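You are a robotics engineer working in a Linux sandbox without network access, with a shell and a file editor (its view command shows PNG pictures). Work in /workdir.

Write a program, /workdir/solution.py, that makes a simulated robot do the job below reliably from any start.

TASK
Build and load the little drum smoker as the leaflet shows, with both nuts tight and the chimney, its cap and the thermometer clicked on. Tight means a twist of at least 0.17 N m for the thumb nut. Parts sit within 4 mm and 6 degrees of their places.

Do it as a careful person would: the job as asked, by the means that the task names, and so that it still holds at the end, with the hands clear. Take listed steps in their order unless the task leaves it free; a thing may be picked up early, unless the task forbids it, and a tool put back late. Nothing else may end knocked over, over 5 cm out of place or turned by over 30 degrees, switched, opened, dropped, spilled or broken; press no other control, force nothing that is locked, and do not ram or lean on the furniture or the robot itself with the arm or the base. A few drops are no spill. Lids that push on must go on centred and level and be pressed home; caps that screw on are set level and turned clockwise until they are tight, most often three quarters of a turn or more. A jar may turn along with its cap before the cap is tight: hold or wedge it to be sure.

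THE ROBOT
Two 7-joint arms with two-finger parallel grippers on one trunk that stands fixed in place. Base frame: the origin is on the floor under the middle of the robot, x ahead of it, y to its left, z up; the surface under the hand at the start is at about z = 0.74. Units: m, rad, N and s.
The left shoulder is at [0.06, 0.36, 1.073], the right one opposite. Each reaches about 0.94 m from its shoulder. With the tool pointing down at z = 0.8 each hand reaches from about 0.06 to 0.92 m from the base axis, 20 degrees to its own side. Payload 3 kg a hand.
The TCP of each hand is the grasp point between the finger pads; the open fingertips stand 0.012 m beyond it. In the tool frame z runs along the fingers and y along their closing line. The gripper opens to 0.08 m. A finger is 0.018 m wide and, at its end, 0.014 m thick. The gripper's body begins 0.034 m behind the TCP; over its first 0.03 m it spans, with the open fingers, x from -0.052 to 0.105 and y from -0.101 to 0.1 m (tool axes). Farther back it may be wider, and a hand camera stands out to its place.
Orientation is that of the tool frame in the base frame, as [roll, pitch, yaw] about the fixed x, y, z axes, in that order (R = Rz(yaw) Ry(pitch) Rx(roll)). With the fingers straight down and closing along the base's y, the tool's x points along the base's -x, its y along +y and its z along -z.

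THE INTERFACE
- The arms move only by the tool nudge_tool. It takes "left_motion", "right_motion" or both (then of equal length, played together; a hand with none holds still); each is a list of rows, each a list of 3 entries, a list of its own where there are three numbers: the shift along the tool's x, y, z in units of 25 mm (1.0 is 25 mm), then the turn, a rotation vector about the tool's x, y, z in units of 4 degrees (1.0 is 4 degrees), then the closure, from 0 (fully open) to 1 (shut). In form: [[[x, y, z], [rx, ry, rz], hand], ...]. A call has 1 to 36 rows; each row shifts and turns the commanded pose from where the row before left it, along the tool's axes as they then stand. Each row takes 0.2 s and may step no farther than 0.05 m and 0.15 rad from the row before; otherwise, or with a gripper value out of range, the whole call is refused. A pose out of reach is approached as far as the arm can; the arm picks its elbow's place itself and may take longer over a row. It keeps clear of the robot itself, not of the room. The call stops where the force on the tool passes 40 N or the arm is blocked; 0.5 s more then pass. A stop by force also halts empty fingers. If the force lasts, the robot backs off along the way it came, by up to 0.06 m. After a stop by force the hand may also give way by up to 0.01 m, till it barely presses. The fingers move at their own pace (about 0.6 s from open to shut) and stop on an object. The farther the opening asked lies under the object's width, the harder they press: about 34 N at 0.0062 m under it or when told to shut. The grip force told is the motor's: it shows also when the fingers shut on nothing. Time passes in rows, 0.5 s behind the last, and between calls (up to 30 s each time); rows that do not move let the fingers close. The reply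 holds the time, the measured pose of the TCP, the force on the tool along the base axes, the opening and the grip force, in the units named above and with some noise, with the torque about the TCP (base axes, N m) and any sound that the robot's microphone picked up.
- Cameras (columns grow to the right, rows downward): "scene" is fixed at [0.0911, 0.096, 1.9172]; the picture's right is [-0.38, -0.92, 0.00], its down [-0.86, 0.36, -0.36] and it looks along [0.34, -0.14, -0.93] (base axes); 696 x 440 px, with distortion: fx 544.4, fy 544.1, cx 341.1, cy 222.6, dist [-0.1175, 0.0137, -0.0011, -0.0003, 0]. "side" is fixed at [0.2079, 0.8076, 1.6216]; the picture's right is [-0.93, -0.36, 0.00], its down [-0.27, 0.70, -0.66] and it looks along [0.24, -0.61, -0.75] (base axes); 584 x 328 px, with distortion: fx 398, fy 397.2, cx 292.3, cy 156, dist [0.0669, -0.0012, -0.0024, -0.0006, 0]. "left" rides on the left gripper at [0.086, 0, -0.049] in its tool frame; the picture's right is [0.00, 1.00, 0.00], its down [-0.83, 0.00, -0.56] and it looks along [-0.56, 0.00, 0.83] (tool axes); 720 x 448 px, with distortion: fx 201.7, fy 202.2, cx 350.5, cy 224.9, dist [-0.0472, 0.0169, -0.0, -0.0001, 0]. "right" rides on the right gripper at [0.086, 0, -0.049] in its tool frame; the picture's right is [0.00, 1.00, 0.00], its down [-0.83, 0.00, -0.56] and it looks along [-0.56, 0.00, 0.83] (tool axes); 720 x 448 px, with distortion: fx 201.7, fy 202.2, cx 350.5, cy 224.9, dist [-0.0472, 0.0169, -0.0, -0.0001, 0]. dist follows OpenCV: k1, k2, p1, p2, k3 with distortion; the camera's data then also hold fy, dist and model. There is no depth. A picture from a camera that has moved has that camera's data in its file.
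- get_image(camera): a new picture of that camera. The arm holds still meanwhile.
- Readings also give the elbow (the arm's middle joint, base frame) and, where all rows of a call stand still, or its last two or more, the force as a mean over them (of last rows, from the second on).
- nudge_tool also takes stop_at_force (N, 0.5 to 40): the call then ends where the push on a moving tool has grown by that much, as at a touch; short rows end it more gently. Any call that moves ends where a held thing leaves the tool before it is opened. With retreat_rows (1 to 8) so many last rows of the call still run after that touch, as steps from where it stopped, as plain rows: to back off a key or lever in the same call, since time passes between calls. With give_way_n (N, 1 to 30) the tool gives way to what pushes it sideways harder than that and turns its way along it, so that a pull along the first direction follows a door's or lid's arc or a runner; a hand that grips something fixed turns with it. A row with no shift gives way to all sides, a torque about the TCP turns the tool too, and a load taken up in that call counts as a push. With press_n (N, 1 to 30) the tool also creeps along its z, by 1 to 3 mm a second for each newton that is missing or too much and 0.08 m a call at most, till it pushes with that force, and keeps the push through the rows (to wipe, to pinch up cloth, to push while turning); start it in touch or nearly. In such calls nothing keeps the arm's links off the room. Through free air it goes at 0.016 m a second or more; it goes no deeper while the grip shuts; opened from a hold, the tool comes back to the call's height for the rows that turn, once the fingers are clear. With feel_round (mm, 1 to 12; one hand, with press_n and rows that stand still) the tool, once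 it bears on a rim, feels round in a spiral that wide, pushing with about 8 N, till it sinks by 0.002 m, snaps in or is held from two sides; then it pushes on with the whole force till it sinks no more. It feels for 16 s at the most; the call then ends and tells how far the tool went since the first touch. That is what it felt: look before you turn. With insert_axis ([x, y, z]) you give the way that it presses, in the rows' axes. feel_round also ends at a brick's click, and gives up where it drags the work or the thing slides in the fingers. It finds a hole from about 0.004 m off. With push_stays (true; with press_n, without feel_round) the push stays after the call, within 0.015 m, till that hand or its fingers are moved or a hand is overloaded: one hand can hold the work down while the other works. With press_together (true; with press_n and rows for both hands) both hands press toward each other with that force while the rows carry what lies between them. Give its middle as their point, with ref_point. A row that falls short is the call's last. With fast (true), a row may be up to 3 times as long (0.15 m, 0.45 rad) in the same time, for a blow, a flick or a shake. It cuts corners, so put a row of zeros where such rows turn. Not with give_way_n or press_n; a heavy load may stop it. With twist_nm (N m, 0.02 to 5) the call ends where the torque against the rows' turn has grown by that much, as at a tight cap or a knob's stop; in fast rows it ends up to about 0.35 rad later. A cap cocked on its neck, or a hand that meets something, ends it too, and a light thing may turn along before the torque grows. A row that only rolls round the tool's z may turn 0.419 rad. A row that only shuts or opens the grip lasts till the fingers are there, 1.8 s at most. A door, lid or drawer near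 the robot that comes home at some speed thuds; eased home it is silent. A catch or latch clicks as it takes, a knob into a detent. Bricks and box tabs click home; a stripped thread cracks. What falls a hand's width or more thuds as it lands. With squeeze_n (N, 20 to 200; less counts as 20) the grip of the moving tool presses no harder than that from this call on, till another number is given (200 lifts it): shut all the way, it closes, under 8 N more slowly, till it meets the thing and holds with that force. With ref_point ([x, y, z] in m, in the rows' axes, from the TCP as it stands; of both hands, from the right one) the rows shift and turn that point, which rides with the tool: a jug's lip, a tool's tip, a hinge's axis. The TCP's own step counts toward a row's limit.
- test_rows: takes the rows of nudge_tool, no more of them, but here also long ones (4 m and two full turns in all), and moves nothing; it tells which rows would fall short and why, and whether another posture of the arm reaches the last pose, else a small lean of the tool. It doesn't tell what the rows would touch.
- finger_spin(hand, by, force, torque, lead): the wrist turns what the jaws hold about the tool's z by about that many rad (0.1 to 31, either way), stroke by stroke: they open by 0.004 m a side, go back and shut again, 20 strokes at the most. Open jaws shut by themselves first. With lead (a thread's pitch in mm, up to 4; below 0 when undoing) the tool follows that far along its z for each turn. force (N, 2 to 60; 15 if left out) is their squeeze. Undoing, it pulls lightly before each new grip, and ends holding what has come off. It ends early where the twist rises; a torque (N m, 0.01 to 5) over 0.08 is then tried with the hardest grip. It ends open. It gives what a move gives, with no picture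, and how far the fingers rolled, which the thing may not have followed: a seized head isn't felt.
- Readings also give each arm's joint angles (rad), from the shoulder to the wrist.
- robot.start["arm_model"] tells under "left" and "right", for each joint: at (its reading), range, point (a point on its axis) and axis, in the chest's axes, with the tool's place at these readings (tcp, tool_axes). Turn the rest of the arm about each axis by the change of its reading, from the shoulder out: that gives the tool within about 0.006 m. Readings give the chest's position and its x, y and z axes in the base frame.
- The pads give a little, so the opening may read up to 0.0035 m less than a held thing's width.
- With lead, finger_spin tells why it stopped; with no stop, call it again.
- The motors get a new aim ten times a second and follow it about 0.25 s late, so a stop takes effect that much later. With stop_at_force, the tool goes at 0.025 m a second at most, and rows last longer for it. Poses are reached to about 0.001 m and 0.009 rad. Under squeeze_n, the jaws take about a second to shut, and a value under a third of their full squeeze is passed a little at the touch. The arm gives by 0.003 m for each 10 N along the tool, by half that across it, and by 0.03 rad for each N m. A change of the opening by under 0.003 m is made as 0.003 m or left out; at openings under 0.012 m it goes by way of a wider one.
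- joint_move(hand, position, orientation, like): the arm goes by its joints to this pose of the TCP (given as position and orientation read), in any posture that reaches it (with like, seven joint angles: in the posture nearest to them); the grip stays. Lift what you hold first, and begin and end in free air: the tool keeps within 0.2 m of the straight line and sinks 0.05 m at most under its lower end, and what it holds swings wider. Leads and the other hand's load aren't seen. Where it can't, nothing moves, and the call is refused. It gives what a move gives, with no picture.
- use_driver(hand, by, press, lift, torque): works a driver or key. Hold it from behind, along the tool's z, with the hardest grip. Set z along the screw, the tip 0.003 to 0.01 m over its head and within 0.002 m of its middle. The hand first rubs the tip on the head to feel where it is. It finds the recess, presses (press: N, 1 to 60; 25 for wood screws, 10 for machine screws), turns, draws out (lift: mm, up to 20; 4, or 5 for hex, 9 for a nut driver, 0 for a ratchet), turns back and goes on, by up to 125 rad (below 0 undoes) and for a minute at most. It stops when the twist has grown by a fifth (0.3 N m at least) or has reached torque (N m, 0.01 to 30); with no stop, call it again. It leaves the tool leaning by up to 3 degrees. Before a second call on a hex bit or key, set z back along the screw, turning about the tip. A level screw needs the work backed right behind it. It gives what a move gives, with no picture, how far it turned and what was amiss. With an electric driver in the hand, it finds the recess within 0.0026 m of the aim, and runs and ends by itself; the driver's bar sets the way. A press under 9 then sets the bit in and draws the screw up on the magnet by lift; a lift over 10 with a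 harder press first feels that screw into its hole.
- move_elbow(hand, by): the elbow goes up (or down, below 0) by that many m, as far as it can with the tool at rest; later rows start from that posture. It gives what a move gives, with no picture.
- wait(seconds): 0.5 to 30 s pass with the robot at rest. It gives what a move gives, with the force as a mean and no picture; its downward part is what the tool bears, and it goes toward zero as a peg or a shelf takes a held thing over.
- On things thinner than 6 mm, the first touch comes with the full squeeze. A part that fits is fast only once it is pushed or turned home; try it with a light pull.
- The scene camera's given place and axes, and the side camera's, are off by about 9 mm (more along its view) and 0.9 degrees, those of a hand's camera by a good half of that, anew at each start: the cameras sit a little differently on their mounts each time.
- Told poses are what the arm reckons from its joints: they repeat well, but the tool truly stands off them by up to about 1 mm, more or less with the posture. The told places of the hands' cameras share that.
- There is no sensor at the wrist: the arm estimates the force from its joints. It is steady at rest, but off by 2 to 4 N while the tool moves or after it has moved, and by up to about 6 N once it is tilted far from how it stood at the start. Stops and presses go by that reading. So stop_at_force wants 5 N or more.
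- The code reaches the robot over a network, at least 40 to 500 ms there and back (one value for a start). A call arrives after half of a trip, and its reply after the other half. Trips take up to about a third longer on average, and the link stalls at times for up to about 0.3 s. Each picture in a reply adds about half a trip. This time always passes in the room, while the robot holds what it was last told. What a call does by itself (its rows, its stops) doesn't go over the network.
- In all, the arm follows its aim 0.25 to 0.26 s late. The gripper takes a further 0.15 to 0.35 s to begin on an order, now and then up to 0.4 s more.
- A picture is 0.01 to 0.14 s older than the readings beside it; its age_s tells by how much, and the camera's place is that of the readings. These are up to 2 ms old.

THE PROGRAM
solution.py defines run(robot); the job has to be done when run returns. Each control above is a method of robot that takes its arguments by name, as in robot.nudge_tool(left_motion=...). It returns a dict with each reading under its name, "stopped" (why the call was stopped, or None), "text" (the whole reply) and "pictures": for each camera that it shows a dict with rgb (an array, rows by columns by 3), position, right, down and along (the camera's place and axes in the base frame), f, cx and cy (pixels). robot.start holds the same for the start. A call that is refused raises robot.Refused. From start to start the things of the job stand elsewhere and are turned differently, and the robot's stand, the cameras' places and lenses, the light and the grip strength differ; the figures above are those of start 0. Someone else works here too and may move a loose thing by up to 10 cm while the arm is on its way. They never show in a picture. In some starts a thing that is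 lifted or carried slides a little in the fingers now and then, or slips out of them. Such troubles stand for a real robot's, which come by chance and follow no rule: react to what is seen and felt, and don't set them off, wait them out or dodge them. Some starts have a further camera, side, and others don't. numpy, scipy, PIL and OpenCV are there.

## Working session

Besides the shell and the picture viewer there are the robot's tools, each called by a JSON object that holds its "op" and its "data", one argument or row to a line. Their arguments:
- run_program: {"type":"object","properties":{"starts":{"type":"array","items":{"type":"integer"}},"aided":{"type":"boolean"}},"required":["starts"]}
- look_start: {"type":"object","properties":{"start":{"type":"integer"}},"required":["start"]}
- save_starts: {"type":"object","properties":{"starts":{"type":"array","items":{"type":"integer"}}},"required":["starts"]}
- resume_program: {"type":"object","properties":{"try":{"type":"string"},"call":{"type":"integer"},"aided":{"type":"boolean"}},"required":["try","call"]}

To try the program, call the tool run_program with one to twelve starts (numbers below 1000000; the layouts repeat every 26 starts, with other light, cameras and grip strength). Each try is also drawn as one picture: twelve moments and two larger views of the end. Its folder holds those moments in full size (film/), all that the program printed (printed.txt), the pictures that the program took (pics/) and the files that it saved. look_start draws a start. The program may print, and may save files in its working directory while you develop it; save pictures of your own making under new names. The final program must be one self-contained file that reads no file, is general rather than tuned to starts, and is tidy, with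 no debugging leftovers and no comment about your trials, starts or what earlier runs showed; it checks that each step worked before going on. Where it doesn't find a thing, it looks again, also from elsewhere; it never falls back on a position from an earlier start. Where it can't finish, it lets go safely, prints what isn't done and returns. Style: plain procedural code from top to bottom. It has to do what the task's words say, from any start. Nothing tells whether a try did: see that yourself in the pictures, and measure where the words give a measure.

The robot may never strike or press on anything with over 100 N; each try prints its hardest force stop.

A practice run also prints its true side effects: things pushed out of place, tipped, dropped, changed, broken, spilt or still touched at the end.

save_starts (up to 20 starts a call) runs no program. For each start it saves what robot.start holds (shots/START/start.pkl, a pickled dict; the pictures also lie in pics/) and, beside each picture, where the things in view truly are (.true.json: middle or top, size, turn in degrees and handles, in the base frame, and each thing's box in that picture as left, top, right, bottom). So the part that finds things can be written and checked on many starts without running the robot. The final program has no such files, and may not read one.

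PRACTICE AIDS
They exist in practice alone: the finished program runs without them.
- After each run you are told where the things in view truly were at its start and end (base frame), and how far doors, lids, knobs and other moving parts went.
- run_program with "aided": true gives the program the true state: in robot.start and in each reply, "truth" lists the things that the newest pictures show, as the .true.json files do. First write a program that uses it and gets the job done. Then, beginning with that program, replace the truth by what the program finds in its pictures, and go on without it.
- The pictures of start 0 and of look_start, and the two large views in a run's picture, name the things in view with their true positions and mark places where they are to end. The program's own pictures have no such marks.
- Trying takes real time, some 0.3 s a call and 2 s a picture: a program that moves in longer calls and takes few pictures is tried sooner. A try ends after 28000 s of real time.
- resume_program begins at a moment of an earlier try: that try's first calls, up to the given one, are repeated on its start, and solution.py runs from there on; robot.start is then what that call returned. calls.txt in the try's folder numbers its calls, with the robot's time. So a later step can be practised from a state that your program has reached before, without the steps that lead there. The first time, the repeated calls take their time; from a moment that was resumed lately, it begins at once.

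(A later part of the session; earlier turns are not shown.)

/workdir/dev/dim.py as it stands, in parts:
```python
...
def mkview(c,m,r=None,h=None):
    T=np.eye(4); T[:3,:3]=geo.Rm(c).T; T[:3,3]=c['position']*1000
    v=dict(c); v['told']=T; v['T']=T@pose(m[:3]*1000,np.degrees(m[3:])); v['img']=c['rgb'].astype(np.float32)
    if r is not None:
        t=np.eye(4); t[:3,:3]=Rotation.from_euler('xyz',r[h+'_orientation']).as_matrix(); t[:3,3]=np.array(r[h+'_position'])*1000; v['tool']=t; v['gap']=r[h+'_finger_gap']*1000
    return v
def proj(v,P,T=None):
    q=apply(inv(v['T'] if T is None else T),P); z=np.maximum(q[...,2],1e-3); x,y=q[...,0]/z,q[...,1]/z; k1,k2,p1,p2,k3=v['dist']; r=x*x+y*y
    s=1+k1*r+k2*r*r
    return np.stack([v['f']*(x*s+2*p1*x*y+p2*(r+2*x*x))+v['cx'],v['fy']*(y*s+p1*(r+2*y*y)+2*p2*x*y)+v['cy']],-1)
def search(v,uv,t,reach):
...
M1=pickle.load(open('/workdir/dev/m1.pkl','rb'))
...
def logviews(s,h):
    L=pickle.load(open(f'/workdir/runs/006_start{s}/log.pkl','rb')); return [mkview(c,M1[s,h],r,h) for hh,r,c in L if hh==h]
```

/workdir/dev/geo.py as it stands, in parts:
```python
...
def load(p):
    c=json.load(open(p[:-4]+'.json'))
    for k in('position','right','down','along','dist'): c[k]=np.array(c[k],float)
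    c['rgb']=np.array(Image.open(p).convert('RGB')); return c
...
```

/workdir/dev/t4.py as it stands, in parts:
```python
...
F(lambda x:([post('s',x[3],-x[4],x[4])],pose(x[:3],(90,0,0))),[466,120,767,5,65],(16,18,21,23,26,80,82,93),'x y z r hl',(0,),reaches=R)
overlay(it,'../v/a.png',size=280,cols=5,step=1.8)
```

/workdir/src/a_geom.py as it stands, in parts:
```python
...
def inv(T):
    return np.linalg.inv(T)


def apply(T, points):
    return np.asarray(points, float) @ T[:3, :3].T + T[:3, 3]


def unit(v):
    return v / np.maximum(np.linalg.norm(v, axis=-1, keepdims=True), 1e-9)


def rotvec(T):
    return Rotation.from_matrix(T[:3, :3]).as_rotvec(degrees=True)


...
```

View /workdir/v/a.png

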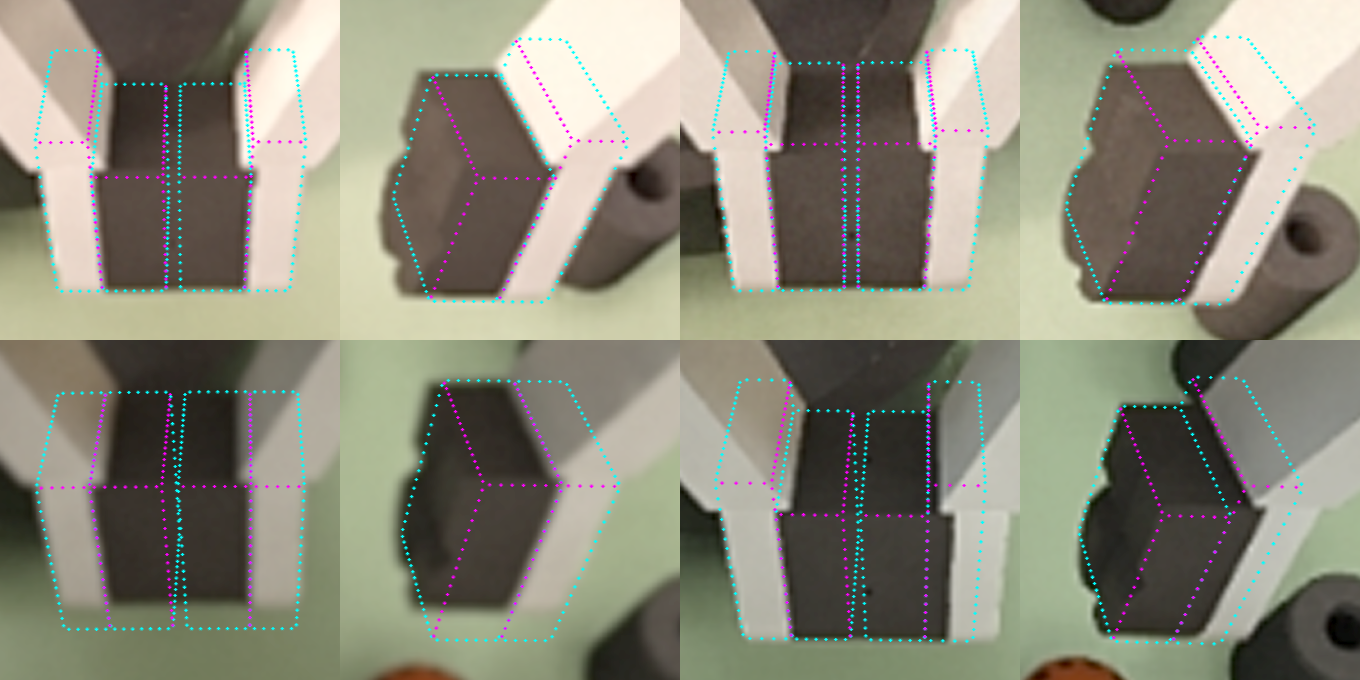

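```bash
cd /workdir/dev; cat > t5.py <<'EOF'
from dim import *
def wire(x,g):
    xf,zt,t,t2,xb,z0,t3=x[1:]; L=[]
    for s in(-1,1):
        y=lambda a:x[0]+s*(g/2+a)
        L+=[((xf,y(2),zt),(xf,y(t2-1.5),zt)),((xf,y(t),z0+2),(xf,y(t),zt-2)),((xf,y(t2),z0+2),(xf,y(t2),zt-2)),((xb,y(1.5),z0),(xb,y(t3-1.5),z0)),((xb+2,y(t3),z0),(xf-2,y(t3),z0))]
    L=np.array(L,float); k=np.linspace(0,1,8)[None,:,None]
    return (L[:,:1]*(1-k)+L[:,1:]*k).reshape(-1,3),np.repeat(unit(L[:,1]-L[:,0]),8,0)
tiles=[];res=[]
for s in(0,4,13):
  for h in('right','left'):
    vs=logviews(s,h)[14:19]; ws=[]
    for v in vs:
        w=dict(v); w['T']=inv(v['tool'])@v['T']; ws.append(w)
    x0=np.array([0,10,9.5,8,13,-7.5,-6,7]); x=x0.copy()
    for reach in(7,5,4,3,2,2,1.5,1.5):
        A=[];B=[];Wt=[]
        for v in ws:
            P,T=wire(x,v['gap']); uv=proj(v,P); t=unit(proj(v,P+T*.1)-uv)
            d,g,n=search(v,uv,t,reach); J=[((proj(v,wire(x+1e-4*e,v['gap'])[0])-uv)*n).sum(1)/1e-4 for e in np.eye(len(x))]
            A.append(np.array(J).T);B.append(d);Wt.append(np.clip(g/25,0,1)**2)
        A,B,Wt=np.vstack(A),np.concatenate(B),np.concatenate(Wt); dx=np.zeros(len(x)); sd=np.array([3,3,3,1,1,3,3,1])
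        for _ in range(6):
            w=Wt/(1+((B-A@dx)/(reach/3))**2)**2; dx=np.linalg.solve(A.T@(A*w[:,None])+np.diag(1/sd**2),A.T@(w*B)+(x0-x)/sd**2)
        x+=dx
    print(s,h,x,np.sqrt((w*(B-A@dx)**2).sum()/w.sum())); res.append(x)
    v=ws[2]; u=proj(v,wire(x,v['gap'])[0]); c=u.mean(0); r=62; k=460/(2*r)
    im=cv2.warpAffine(v['rgb'],np.array([[-k,0,k*(c[0]+r)],[0,-k,k*(c[1]+r/2)]]),(460,230),flags=cv2.INTER_CUBIC)
    for p in u: cv2.circle(im,tuple(np.round(k*(c+[r,r/2]-p)*8).astype(int)),8,(0,255,255),-1,cv2.LINE_AA,3)
    tiles.append(im)
print(np.mean(res,0))
Image.fromarray(np.vstack([np.hstack(tiles[:3]),np.hstack(tiles[3:])])).save('../v/a.png')
for h in('right','left'): print(h,np.array([(inv(v['tool'])@v['told'])[:3,3] for s in(0,4,13) for v in logviews(s,h)[::6]]).T)
EOF
python3 t5.py
```

```text
0 right [ 0.04 10.54  9.02  8.42 13.45 -7.05 -5.48  7.57] 0.25384756428156363
0 left [ 0.35 11.35  9.18  8.07 12.91 -4.63 -6.14  6.72] 0.22866863399756837
4 right [ 0.02 10.52  7.47  7.89 13.05 -5.71 -7.32  6.61] 0.19664921216993567
4 left [-0.37 10.38  8.44  8.08 12.93 -7.56 -6.09  7.78] 0.2357701517805963
13 right [-0.29  9.02  8.67  8.63 13.64 -9.   -5.48  8.03] 0.2516126210232555
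13 left [-1.   10.58  8.75  8.26 13.13 -5.3  -6.76  6.87] 0.23328149833509865
[-0.21 10.4   8.59  8.22 13.18 -6.54 -6.21  7.26]
right [[ 86.5   86.64  86.6   86.38  85.3   85.65  85.15  85.56  85.5   85.58  85.6   85.3 ]
 [ -0.52   0.01  -0.54  -0.44  -0.37  -0.38  -0.28  -0.31  -0.82  -0.78  -0.57  -0.54]
 [-48.8  -48.65 -48.67 -48.78 -48.7  -48.85 -48.52 -49.1  -48.8  -48.98 -48.8  -49.02]]
left [[ 86.9   86.78  87.    86.35  85.7   85.67  85.65  85.77  86.7   86.73  86.61  86.26]
 [  0.44   0.18   0.17   0.29  -0.62  -0.6   -0.59  -0.32  -1.03  -0.91  -1.04  -1.11]
 [-48.5  -48.4  -48.4  -48.2  -48.5  -48.85 -48.56 -48.45 -48.   -48.12 -47.97 -48.48]]
```

View /workdir/v/a.png

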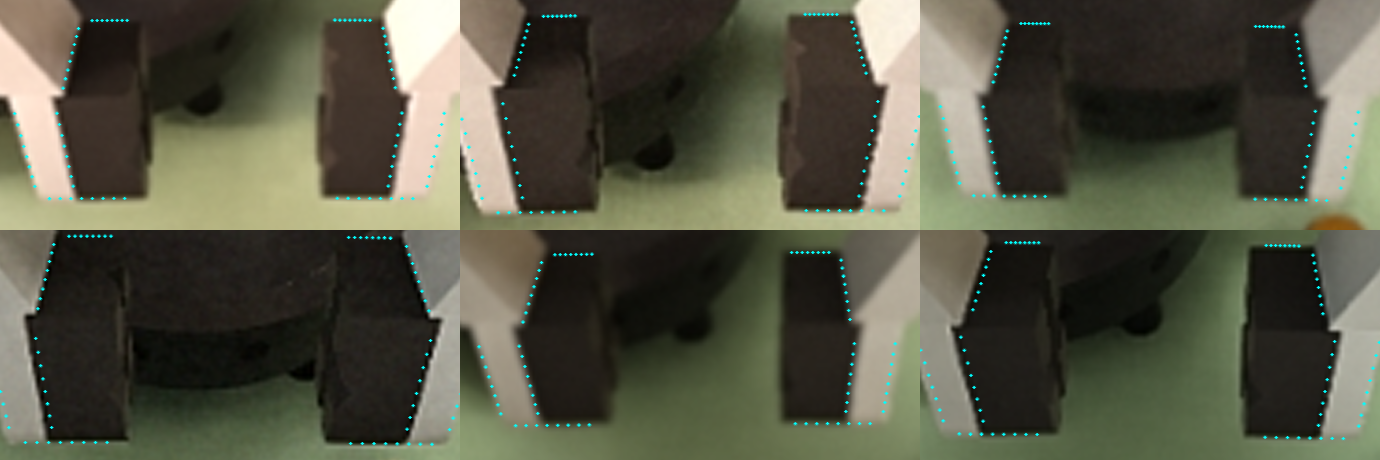

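```bash
cd /workdir/dev; cat > t6.py <<'EOF'
from dim import *
for s in(0,13):
  for h in('right','left'):
    vs=logviews(s,h)
    D=np.array([v['told'][:3,3]-apply(v['tool'],[86,0,-49]) for v in vs])
    print(s,h,'base frame diff'); print(D[:15].T.round(1))
    A=np.array([rotvec(inv(v['tool'])@v['told']@inv(inv(vs[0]['tool'])@vs[0]['told'])) for v in vs]); print('rot sd',A.std(0), (inv(vs[0]['tool'])@vs[0]['told'])[:3,2]*1000)
L=pickle.load(open(f'/workdir/runs/006_start0/log.pkl','rb')); print(L[0][1].keys()); print(L[0][2].keys())
EOF
python3 t6.py
```

```text
0 right base frame diff
[[-0.5 -0.3 -0.4 -0.5 -0.6 -0.5 -0.7 -0.6 -0.3 -0.5 -0.5 -0.6 -0.6 -0.5 -0.6]
 [-0.5 -0.4 -0.4 -0.3 -0.4 -0.3  0.  -0.2 -0.6 -0.4 -0.4 -0.5 -0.5 -0.1 -0.4]
 [-0.2 -0.4 -0.3 -0.1 -0.3 -0.1 -0.2 -0.4 -0.1 -0.5 -0.1 -0.3 -0.3 -0.1 -0.2]]
rot sd [0.04 0.04 0.04] [-562.27    0.33  826.95]
0 left base frame diff
[[-0.9 -0.7 -0.8 -0.6 -0.8 -0.8 -0.9 -0.9 -0.9 -0.6 -0.7 -1.  -1.  -0.9 -0.6]
 [ 0.4  0.1  0.5  0.1  0.4  0.2  0.2  0.1  0.4  0.4  0.4  0.2  0.2  0.4  0.4]
 [-0.5 -0.6 -0.4 -0.3 -0.6 -0.5 -0.3 -0.5 -0.5 -0.3 -0.4 -0.4 -0.6 -0.5 -0.2]]
rot sd [0.04 0.03 0.03] [-562.09   -0.13  827.08]
13 right base frame diff
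[[ 0.5  0.5  0.5  0.4  0.5  0.6  0.4  0.6  0.6  0.5  0.3  0.3  0.4  0.7  0.6]
 [-0.8 -0.6 -0.4 -0.6 -0.3 -0.8 -0.8 -0.6 -0.6 -0.5 -0.6 -0.7 -0.6 -0.8 -0.6]
 [-0.2 -0.3 -0.3 -0.2 -0.4 -0.1 -0.1 -0.3 -0.4 -0.2 -0.5 -0.4 -0.2 -0.4 -0.3]]
rot sd [0.04 0.03 0.03] [-561.9     0.34  827.2 ]
13 left base frame diff
[[-0.7 -0.9 -0.3 -0.6 -0.4 -0.6 -1.  -0.5 -0.4 -0.5 -0.5 -0.4 -0.6 -0.6 -0.8]
 [-1.  -1.2 -1.4 -0.6 -0.7 -1.2 -0.9 -0.6 -0.9 -0.8 -0.7 -0.8 -1.  -0.6 -1.2]
 [-1.  -0.9 -0.7 -0.9 -1.  -1.2 -0.6 -0.7 -0.9 -0.8 -0.7 -0.9 -1.  -0.8 -0.5]]
rot sd [0.05 0.03 0.04] [-560.89   -0.03  827.89]
dict_keys(['stopped', 'clock', 'left_position', 'left_orientation', 'left_wrist_force', 'left_mean force', 'left_torque', 'left_finger_gap', 'left_finger_force', 'left_joint angles', 'left_elbow', 'right_position', 'right_orientation', 'right_wrist_force', 'right_mean force', 'right_torque', 'right_finger_gap', 'right_finger_force', 'right_joint angles', 'right_elbow', 'chest position', 'chest axes', 'pictures'])
dict_keys(['position', 'right', 'down', 'along', 'f', 'cx', 'cy', 'fy', 'dist', 'model', 'age_s', 'rgb'])
```

```bash
cd /workdir/dev
grep -n -A1 -E "^(30|40) 0" ../runs/007_start0/printed.txt | grep STOP | cut -c1-150
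cat > t7.py <<'EOF'
from dim import *
fs=sorted(glob.glob('../runs/007_start0/pics/*_right.png'))[-4:]
vs=[mkview(geo.load(f),M1[0,'right']) for f in fs]
# leaflet plane from SIFT triangulation
sift=cv2.SIFT_create(); F=[sift.detectAndCompute(cv2.cvtColor(v['rgb'],cv2.COLOR_RGB2GRAY),None) for v in vs]
def cam(v): return dict(v,position=v['T'][:3,3],right=v['T'][:3,0],down=v['T'][:3,1],along=v['T'][:3,2])
P=[]
for a,b in cv2.BFMatcher().knnMatch(F[2][1],F[3][1],k=2):
    if a.distance<.6*b.distance:
        p,r=geo.tri([(cam(vs[2]),np.array(F[2][0][a.queryIdx].pt)),(cam(vs[3]),np.array(F[3][0][a.trainIdx].pt))])
        if np.abs(r).max()<.4 and 750<p[0]<950: P.append(p)
P=np.array(P)
for _ in range(4):
    c=P.mean(0); n=np.linalg.svd(P-c)[2][2]; d=(P-c)@n; P=P[abs(d)<2*d.std()]
print(c,n,d.std(),len(P)); up=unit(np.cross(n,Y)); up*=np.sign(up[2]); rt=unit(np.cross(up,n)); rt*=-np.sign(rt[1])
def plane(v,uv):
    d=geo.ray(cam(v),np.array(uv,float)); o=v['T'][:3,3]; return o+d*((c-o)@n)/(d@n)
print('corners',plane(vs[1],[719-658,447-440]))
o=plane(vs[1],[719-384,447-222]); g=np.arange(-500,500)*.1
G=o+g[None,:,None]*rt-g[50:850,None,None]*up; acc=[]
for v in vs:
    uv=proj(v,G).astype(np.float32); im=cv2.remap(v['img'],uv[...,0],uv[...,1],cv2.INTER_LANCZOS4)
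    if acc:
        W=np.eye(2,3,dtype=np.float32); W=cv2.findTransformECC(acc[0].mean(2)[200:],im.mean(2)[200:],W,cv2.MOTION_TRANSLATION)[1]; im=cv2.warpAffine(im,W,(1000,800),flags=cv2.WARP_INVERSE_MAP|cv2.INTER_CUBIC)
    acc.append(im)
im=np.mean(acc,0); im=im+1.0*(im-cv2.GaussianBlur(im,(0,0),7)); Image.fromarray(np.clip(im*1.2,0,255).astype(np.uint8)).save('../v/a.png')
EOF
python3 t7.py
```

```text
[827.81 -19.65 844.58] [-0.87  0.04  0.5 ] 0.2312852539371512 177
corners [ 768.28 -176.12  752.93]
```

View /workdir/v/a.png

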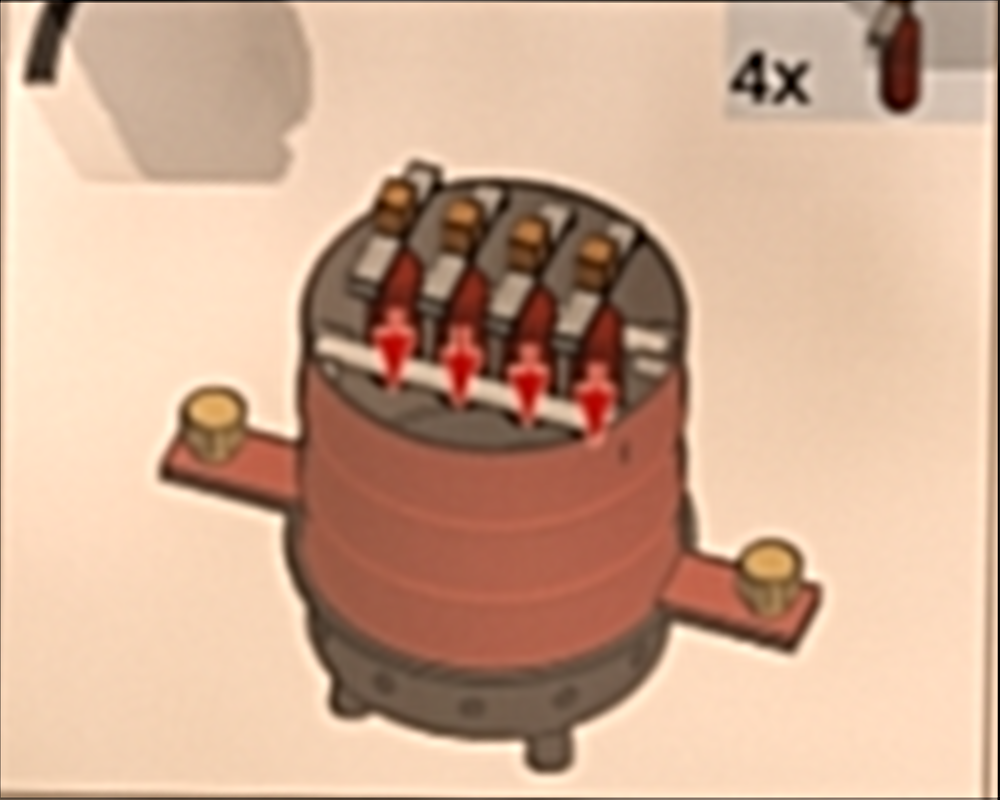

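```bash
cd /workdir; ls; ls src dev runs; cat src/a_geom.py; cat dev/lib0.py
```

```text
dev
pics
runs
shots
solution.py
src
start0
v
dev:
ba.py
dim.py
geo.py
lib0.py
m0.pkl
m1.pkl
mont.py
t0.py
t1.py
t2.py
t3.py
t4.py
t5.py
t6.py
t7.py

runs:
003_start1
004_start0
005_start0
006_start0
006_start13
006_start4
007_start0

src:
a_geom.py
"""Builds and loads the little drum smoker. Lengths are in mm, angles in degrees, poses are 4 x 4 matrices."""
import cv2
import numpy as np
from scipy import ndimage
from scipy.optimize import least_squares
from scipy.spatial.transform import Rotation

X, Y, Z = np.eye(3)


# ---------------------------------------------------------------- poses

def pose(place=(0, 0, 0), turn=(0, 0, 0)):
    """The pose with this place and this rotation vector."""
    T = np.eye(4)
    T[:3, :3] = Rotation.from_rotvec(np.array(turn, float), degrees=True).as_matrix()
    T[:3, 3] = place
    return T


def shift(x=0.0, y=0.0, z=0.0):
    return pose((x, y, z))


def spin(angle, axis=Z):
    return pose(turn=angle * axis)


def inv(T):
    return np.linalg.inv(T)


def apply(T, points):
    return np.asarray(points, float) @ T[:3, :3].T + T[:3, 3]


def unit(v):
    return v / np.maximum(np.linalg.norm(v, axis=-1, keepdims=True), 1e-9)


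def rotvec(T):
    return Rotation.from_matrix(T[:3, :3]).as_rotvec(degrees=True)


def nudged(T, step):
    """T shifted by step[:3] and turned about its own origin by step[3:], both in the outer axes."""
    out = pose(turn=step[3:]) @ T
    out[:3, 3] = T[:3, 3] + step[:3]
    return out


def apart(A, B):
    """The step that nudges pose A onto pose B."""
    return np.r_[B[:3, 3] - A[:3, 3], rotvec(B @ inv(A))]


def heading(v):
    return np.degrees(np.arctan2(v[1], v[0]))


def angle(a, b):
    return np.degrees(np.arccos(np.clip(unit(a) @ unit(b), -1, 1)))


def wrap(a, period=360):
    return (a + period / 2) % period - period / 2


# ---------------------------------------------------------------- solids

def lathe(colour, profile, x=0.0, y=0.0):
    """A solid of revolution about an upright axis; the profile lists (radius, height)."""
    return dict(colour=colour, profile=np.array(profile, float), at=np.array([x, y, 0.0]))


def post(colour, radius, low, high, x=0.0, y=0.0):
    return lathe(colour, [(0, low), (radius, low), (radius, high), (0, high)], x, y)


def tube(colour, inner, outer, low, high, x=0.0, y=0.0):
    return lathe(colour, [(inner, low), (outer, low), (outer, high), (inner, high), (inner, low)], x, y)


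def box(colour, xs, ys, zs):
    return dict(colour=colour, low=np.min([xs, ys, zs], 1).astype(float), high=np.max([xs, ys, zs], 1).astype(float))


def first_hit(solids, origins, rays, skip=0.8):
    """How far each ray runs, beyond skip, before it meets a solid, and which solid that is."""
    origins = np.broadcast_to(origins, rays.shape)
    rays = np.where(np.abs(rays) < 1e-9, 1e-9, rays)
    runs = []
    for solid in solids:
        if 'low' in solid:
            a, b = (solid['low'] - origins) / rays, (solid['high'] - origins) / rays
            near, far = np.minimum(a, b).max(1), np.maximum(a, b).min(1)
            runs.append(np.where((far > near + 1e-3) & (far > skip), np.maximum(near, skip), np.inf))
            continue
        (r0, z0), (r1, z1) = solid['profile'][:-1].T, solid['profile'][1:].T
        (px, py, pz), (dx, dy, dz) = (origins - solid['at']).T[..., None], rays.T[..., None]
        flat = z0 == z1
        slope = (r1 - r0) / np.where(flat, 1, z1 - z0)
        radius = r0 + slope * (pz - z0)
        a = dx * dx + dy * dy - (slope * dz) ** 2 + 1e-12
        b = px * dx + py * dy - radius * slope * dz
        root = b * b - a * (px * px + py * py - radius ** 2)
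        t = (-b + np.sqrt(np.abs(root)) * np.array([-1, 1])[:, None, None]) / a
        t = np.where(flat, (z0 - pz) / dz, t)
        r, z = np.hypot(px + t * dx, py + t * dy), pz + t * dz
        met = np.where(flat, (r - r0) * (r - r1) < 0, (root > 0) & ((z - z0) * (z - z1) < 0)) & (t > skip)
        runs.append(np.where(met, t, np.inf).min((0, 2)))
    return np.min(runs, 0), np.argmin(runs, 0)


def edges(solids, eye, step):
    """Points on the edges of the solids as seen from eye, their tangents, and which lie on an outline."""
    points, tangents, outline = [], [], []

    def line(a, b, is_outline):
        n = max(1, int(np.linalg.norm(b - a) / step))
        points.append(a + np.outer((np.arange(n) + 0.5) / n, b - a))
        tangents.append(np.tile(unit(b - a), (n, 1)))
        outline.append(np.full(n, is_outline))

    for solid in solids:
        if 'low' in solid:
            ends = solid['low'], solid['high']
            facing = eye < ends[0], eye > ends[1]
            for k, i, j in (0, 1, 2), (1, 2, 0), (2, 0, 1):
                for m, n in (0, 0), (0, 1), (1, 0), (1, 1):
                    if facing[m][i] or facing[n][j]:
                        a, b = ends[0].copy(), ends[1].copy()
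                        a[i] = b[i] = ends[m][i]
                        a[j] = b[j] = ends[n][j]
                        line(a, b, facing[m][i] != facing[n][j])
            continue
        profile, seen_from = solid['profile'], eye - solid['at']
        far, side = np.hypot(*seen_from[:2]) + 1e-9, np.arctan2(seen_from[1], seen_from[0])
        dr, dz = np.diff(profile, axis=0).T
        limit = dz * profile[:-1, 0] + dr * (seen_from[2] - profile[:-1, 1])
        for i, (r, z) in enumerate(profile[:-1]):
            if r > 0:
                n = max(10, int(2 * np.pi * r / step))
                phi = np.arange(n) * 2 * np.pi / n
                here, before = (dz[k] * far * np.cos(phi - side) > limit[k] for k in (i, i - 1))
                phi, n = phi[here | before], (here | before).sum()
                points.append(solid['at'] + np.c_[r * np.cos(phi), r * np.sin(phi), np.full(n, z)])
                tangents.append(np.c_[-np.sin(phi), np.cos(phi), np.zeros(n)])
                outline.append((here != before)[here | before])
            if dz[i] > step / 2 and abs(limit[i]) < dz[i] * far:
                for phi in side + np.array([-1, 1]) * np.arccos(limit[i] / (dz[i] * far)):
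                    out = np.array([np.cos(phi), np.sin(phi), 0])
                    line(*(solid['at'] + out * r + Z * z for r, z in profile[i:i + 2]), True)
    return np.vstack(points), np.vstack(tangents), np.concatenate(outline)
import numpy as np, cv2, time
from scipy.spatial.transform import Rotation as Rot
np.set_printoptions(precision=4,suppress=True,linewidth=160)
S={}
def note(r):
    S['r']=r; return r
def pose(h):
    r=S['r']; return np.array(r[h+'_position']),Rot.from_euler('xyz',r[h+'_orientation']).as_matrix()
def down(yaw=0,pitch=0,roll=0):
    return Rot.from_euler('z',yaw,degrees=True).as_matrix()@Rot.from_euler('y',-pitch,degrees=True).as_matrix()@Rot.from_euler('x',roll,degrees=True).as_matrix()@np.diag([-1.,1,-1])
def rows_to(p,R,q,Q,g,step=0.04,turn=0.13):
    w=Rot.from_matrix(R.T@Q).as_rotvec()
    n=max(1,int(np.ceil(max(np.linalg.norm(q-p)/step,np.linalg.norm(w)/turn))))
    out=[]
    for i in range(n):
        Ri=R@Rot.from_rotvec(w*i/n).as_matrix()
        out.append([(Ri.T@(q-p)/n/0.025).tolist(),(np.degrees(w)/n/4).tolist(),g])
    return out
G={'left':0,'right':0}
def go(h,q,Q=None,g=None,step=0.04,**kw):
    p,R=pose(h)
    if Q is None: Q=R
    if g is not None: G[h]=g
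    rows=rows_to(p,R,np.array(q,float),Q,G[h],step)
    for i in range(0,len(rows),36):
        r=note(S['robot'].nudge_tool(**{h+'_motion':rows[i:i+36]},**kw))
        if r['stopped']: print('STOP',r['stopped']); break
    p,R=pose(h)
    if S.get("v"): print(h,p,r[h+"_wrist_force"])
    return r
CAM=np.array([0.086,0,-0.049]); AL=np.array([-0.562,0,0.827])
def snap(h):
    r=S['robot'].get_image(camera=h); return r['pictures'][h]
def look(h,target,dist,Q):
    c=np.array(target)-Q@AL*dist
    go(h,c-Q@CAM,Q); return snap(h)
```

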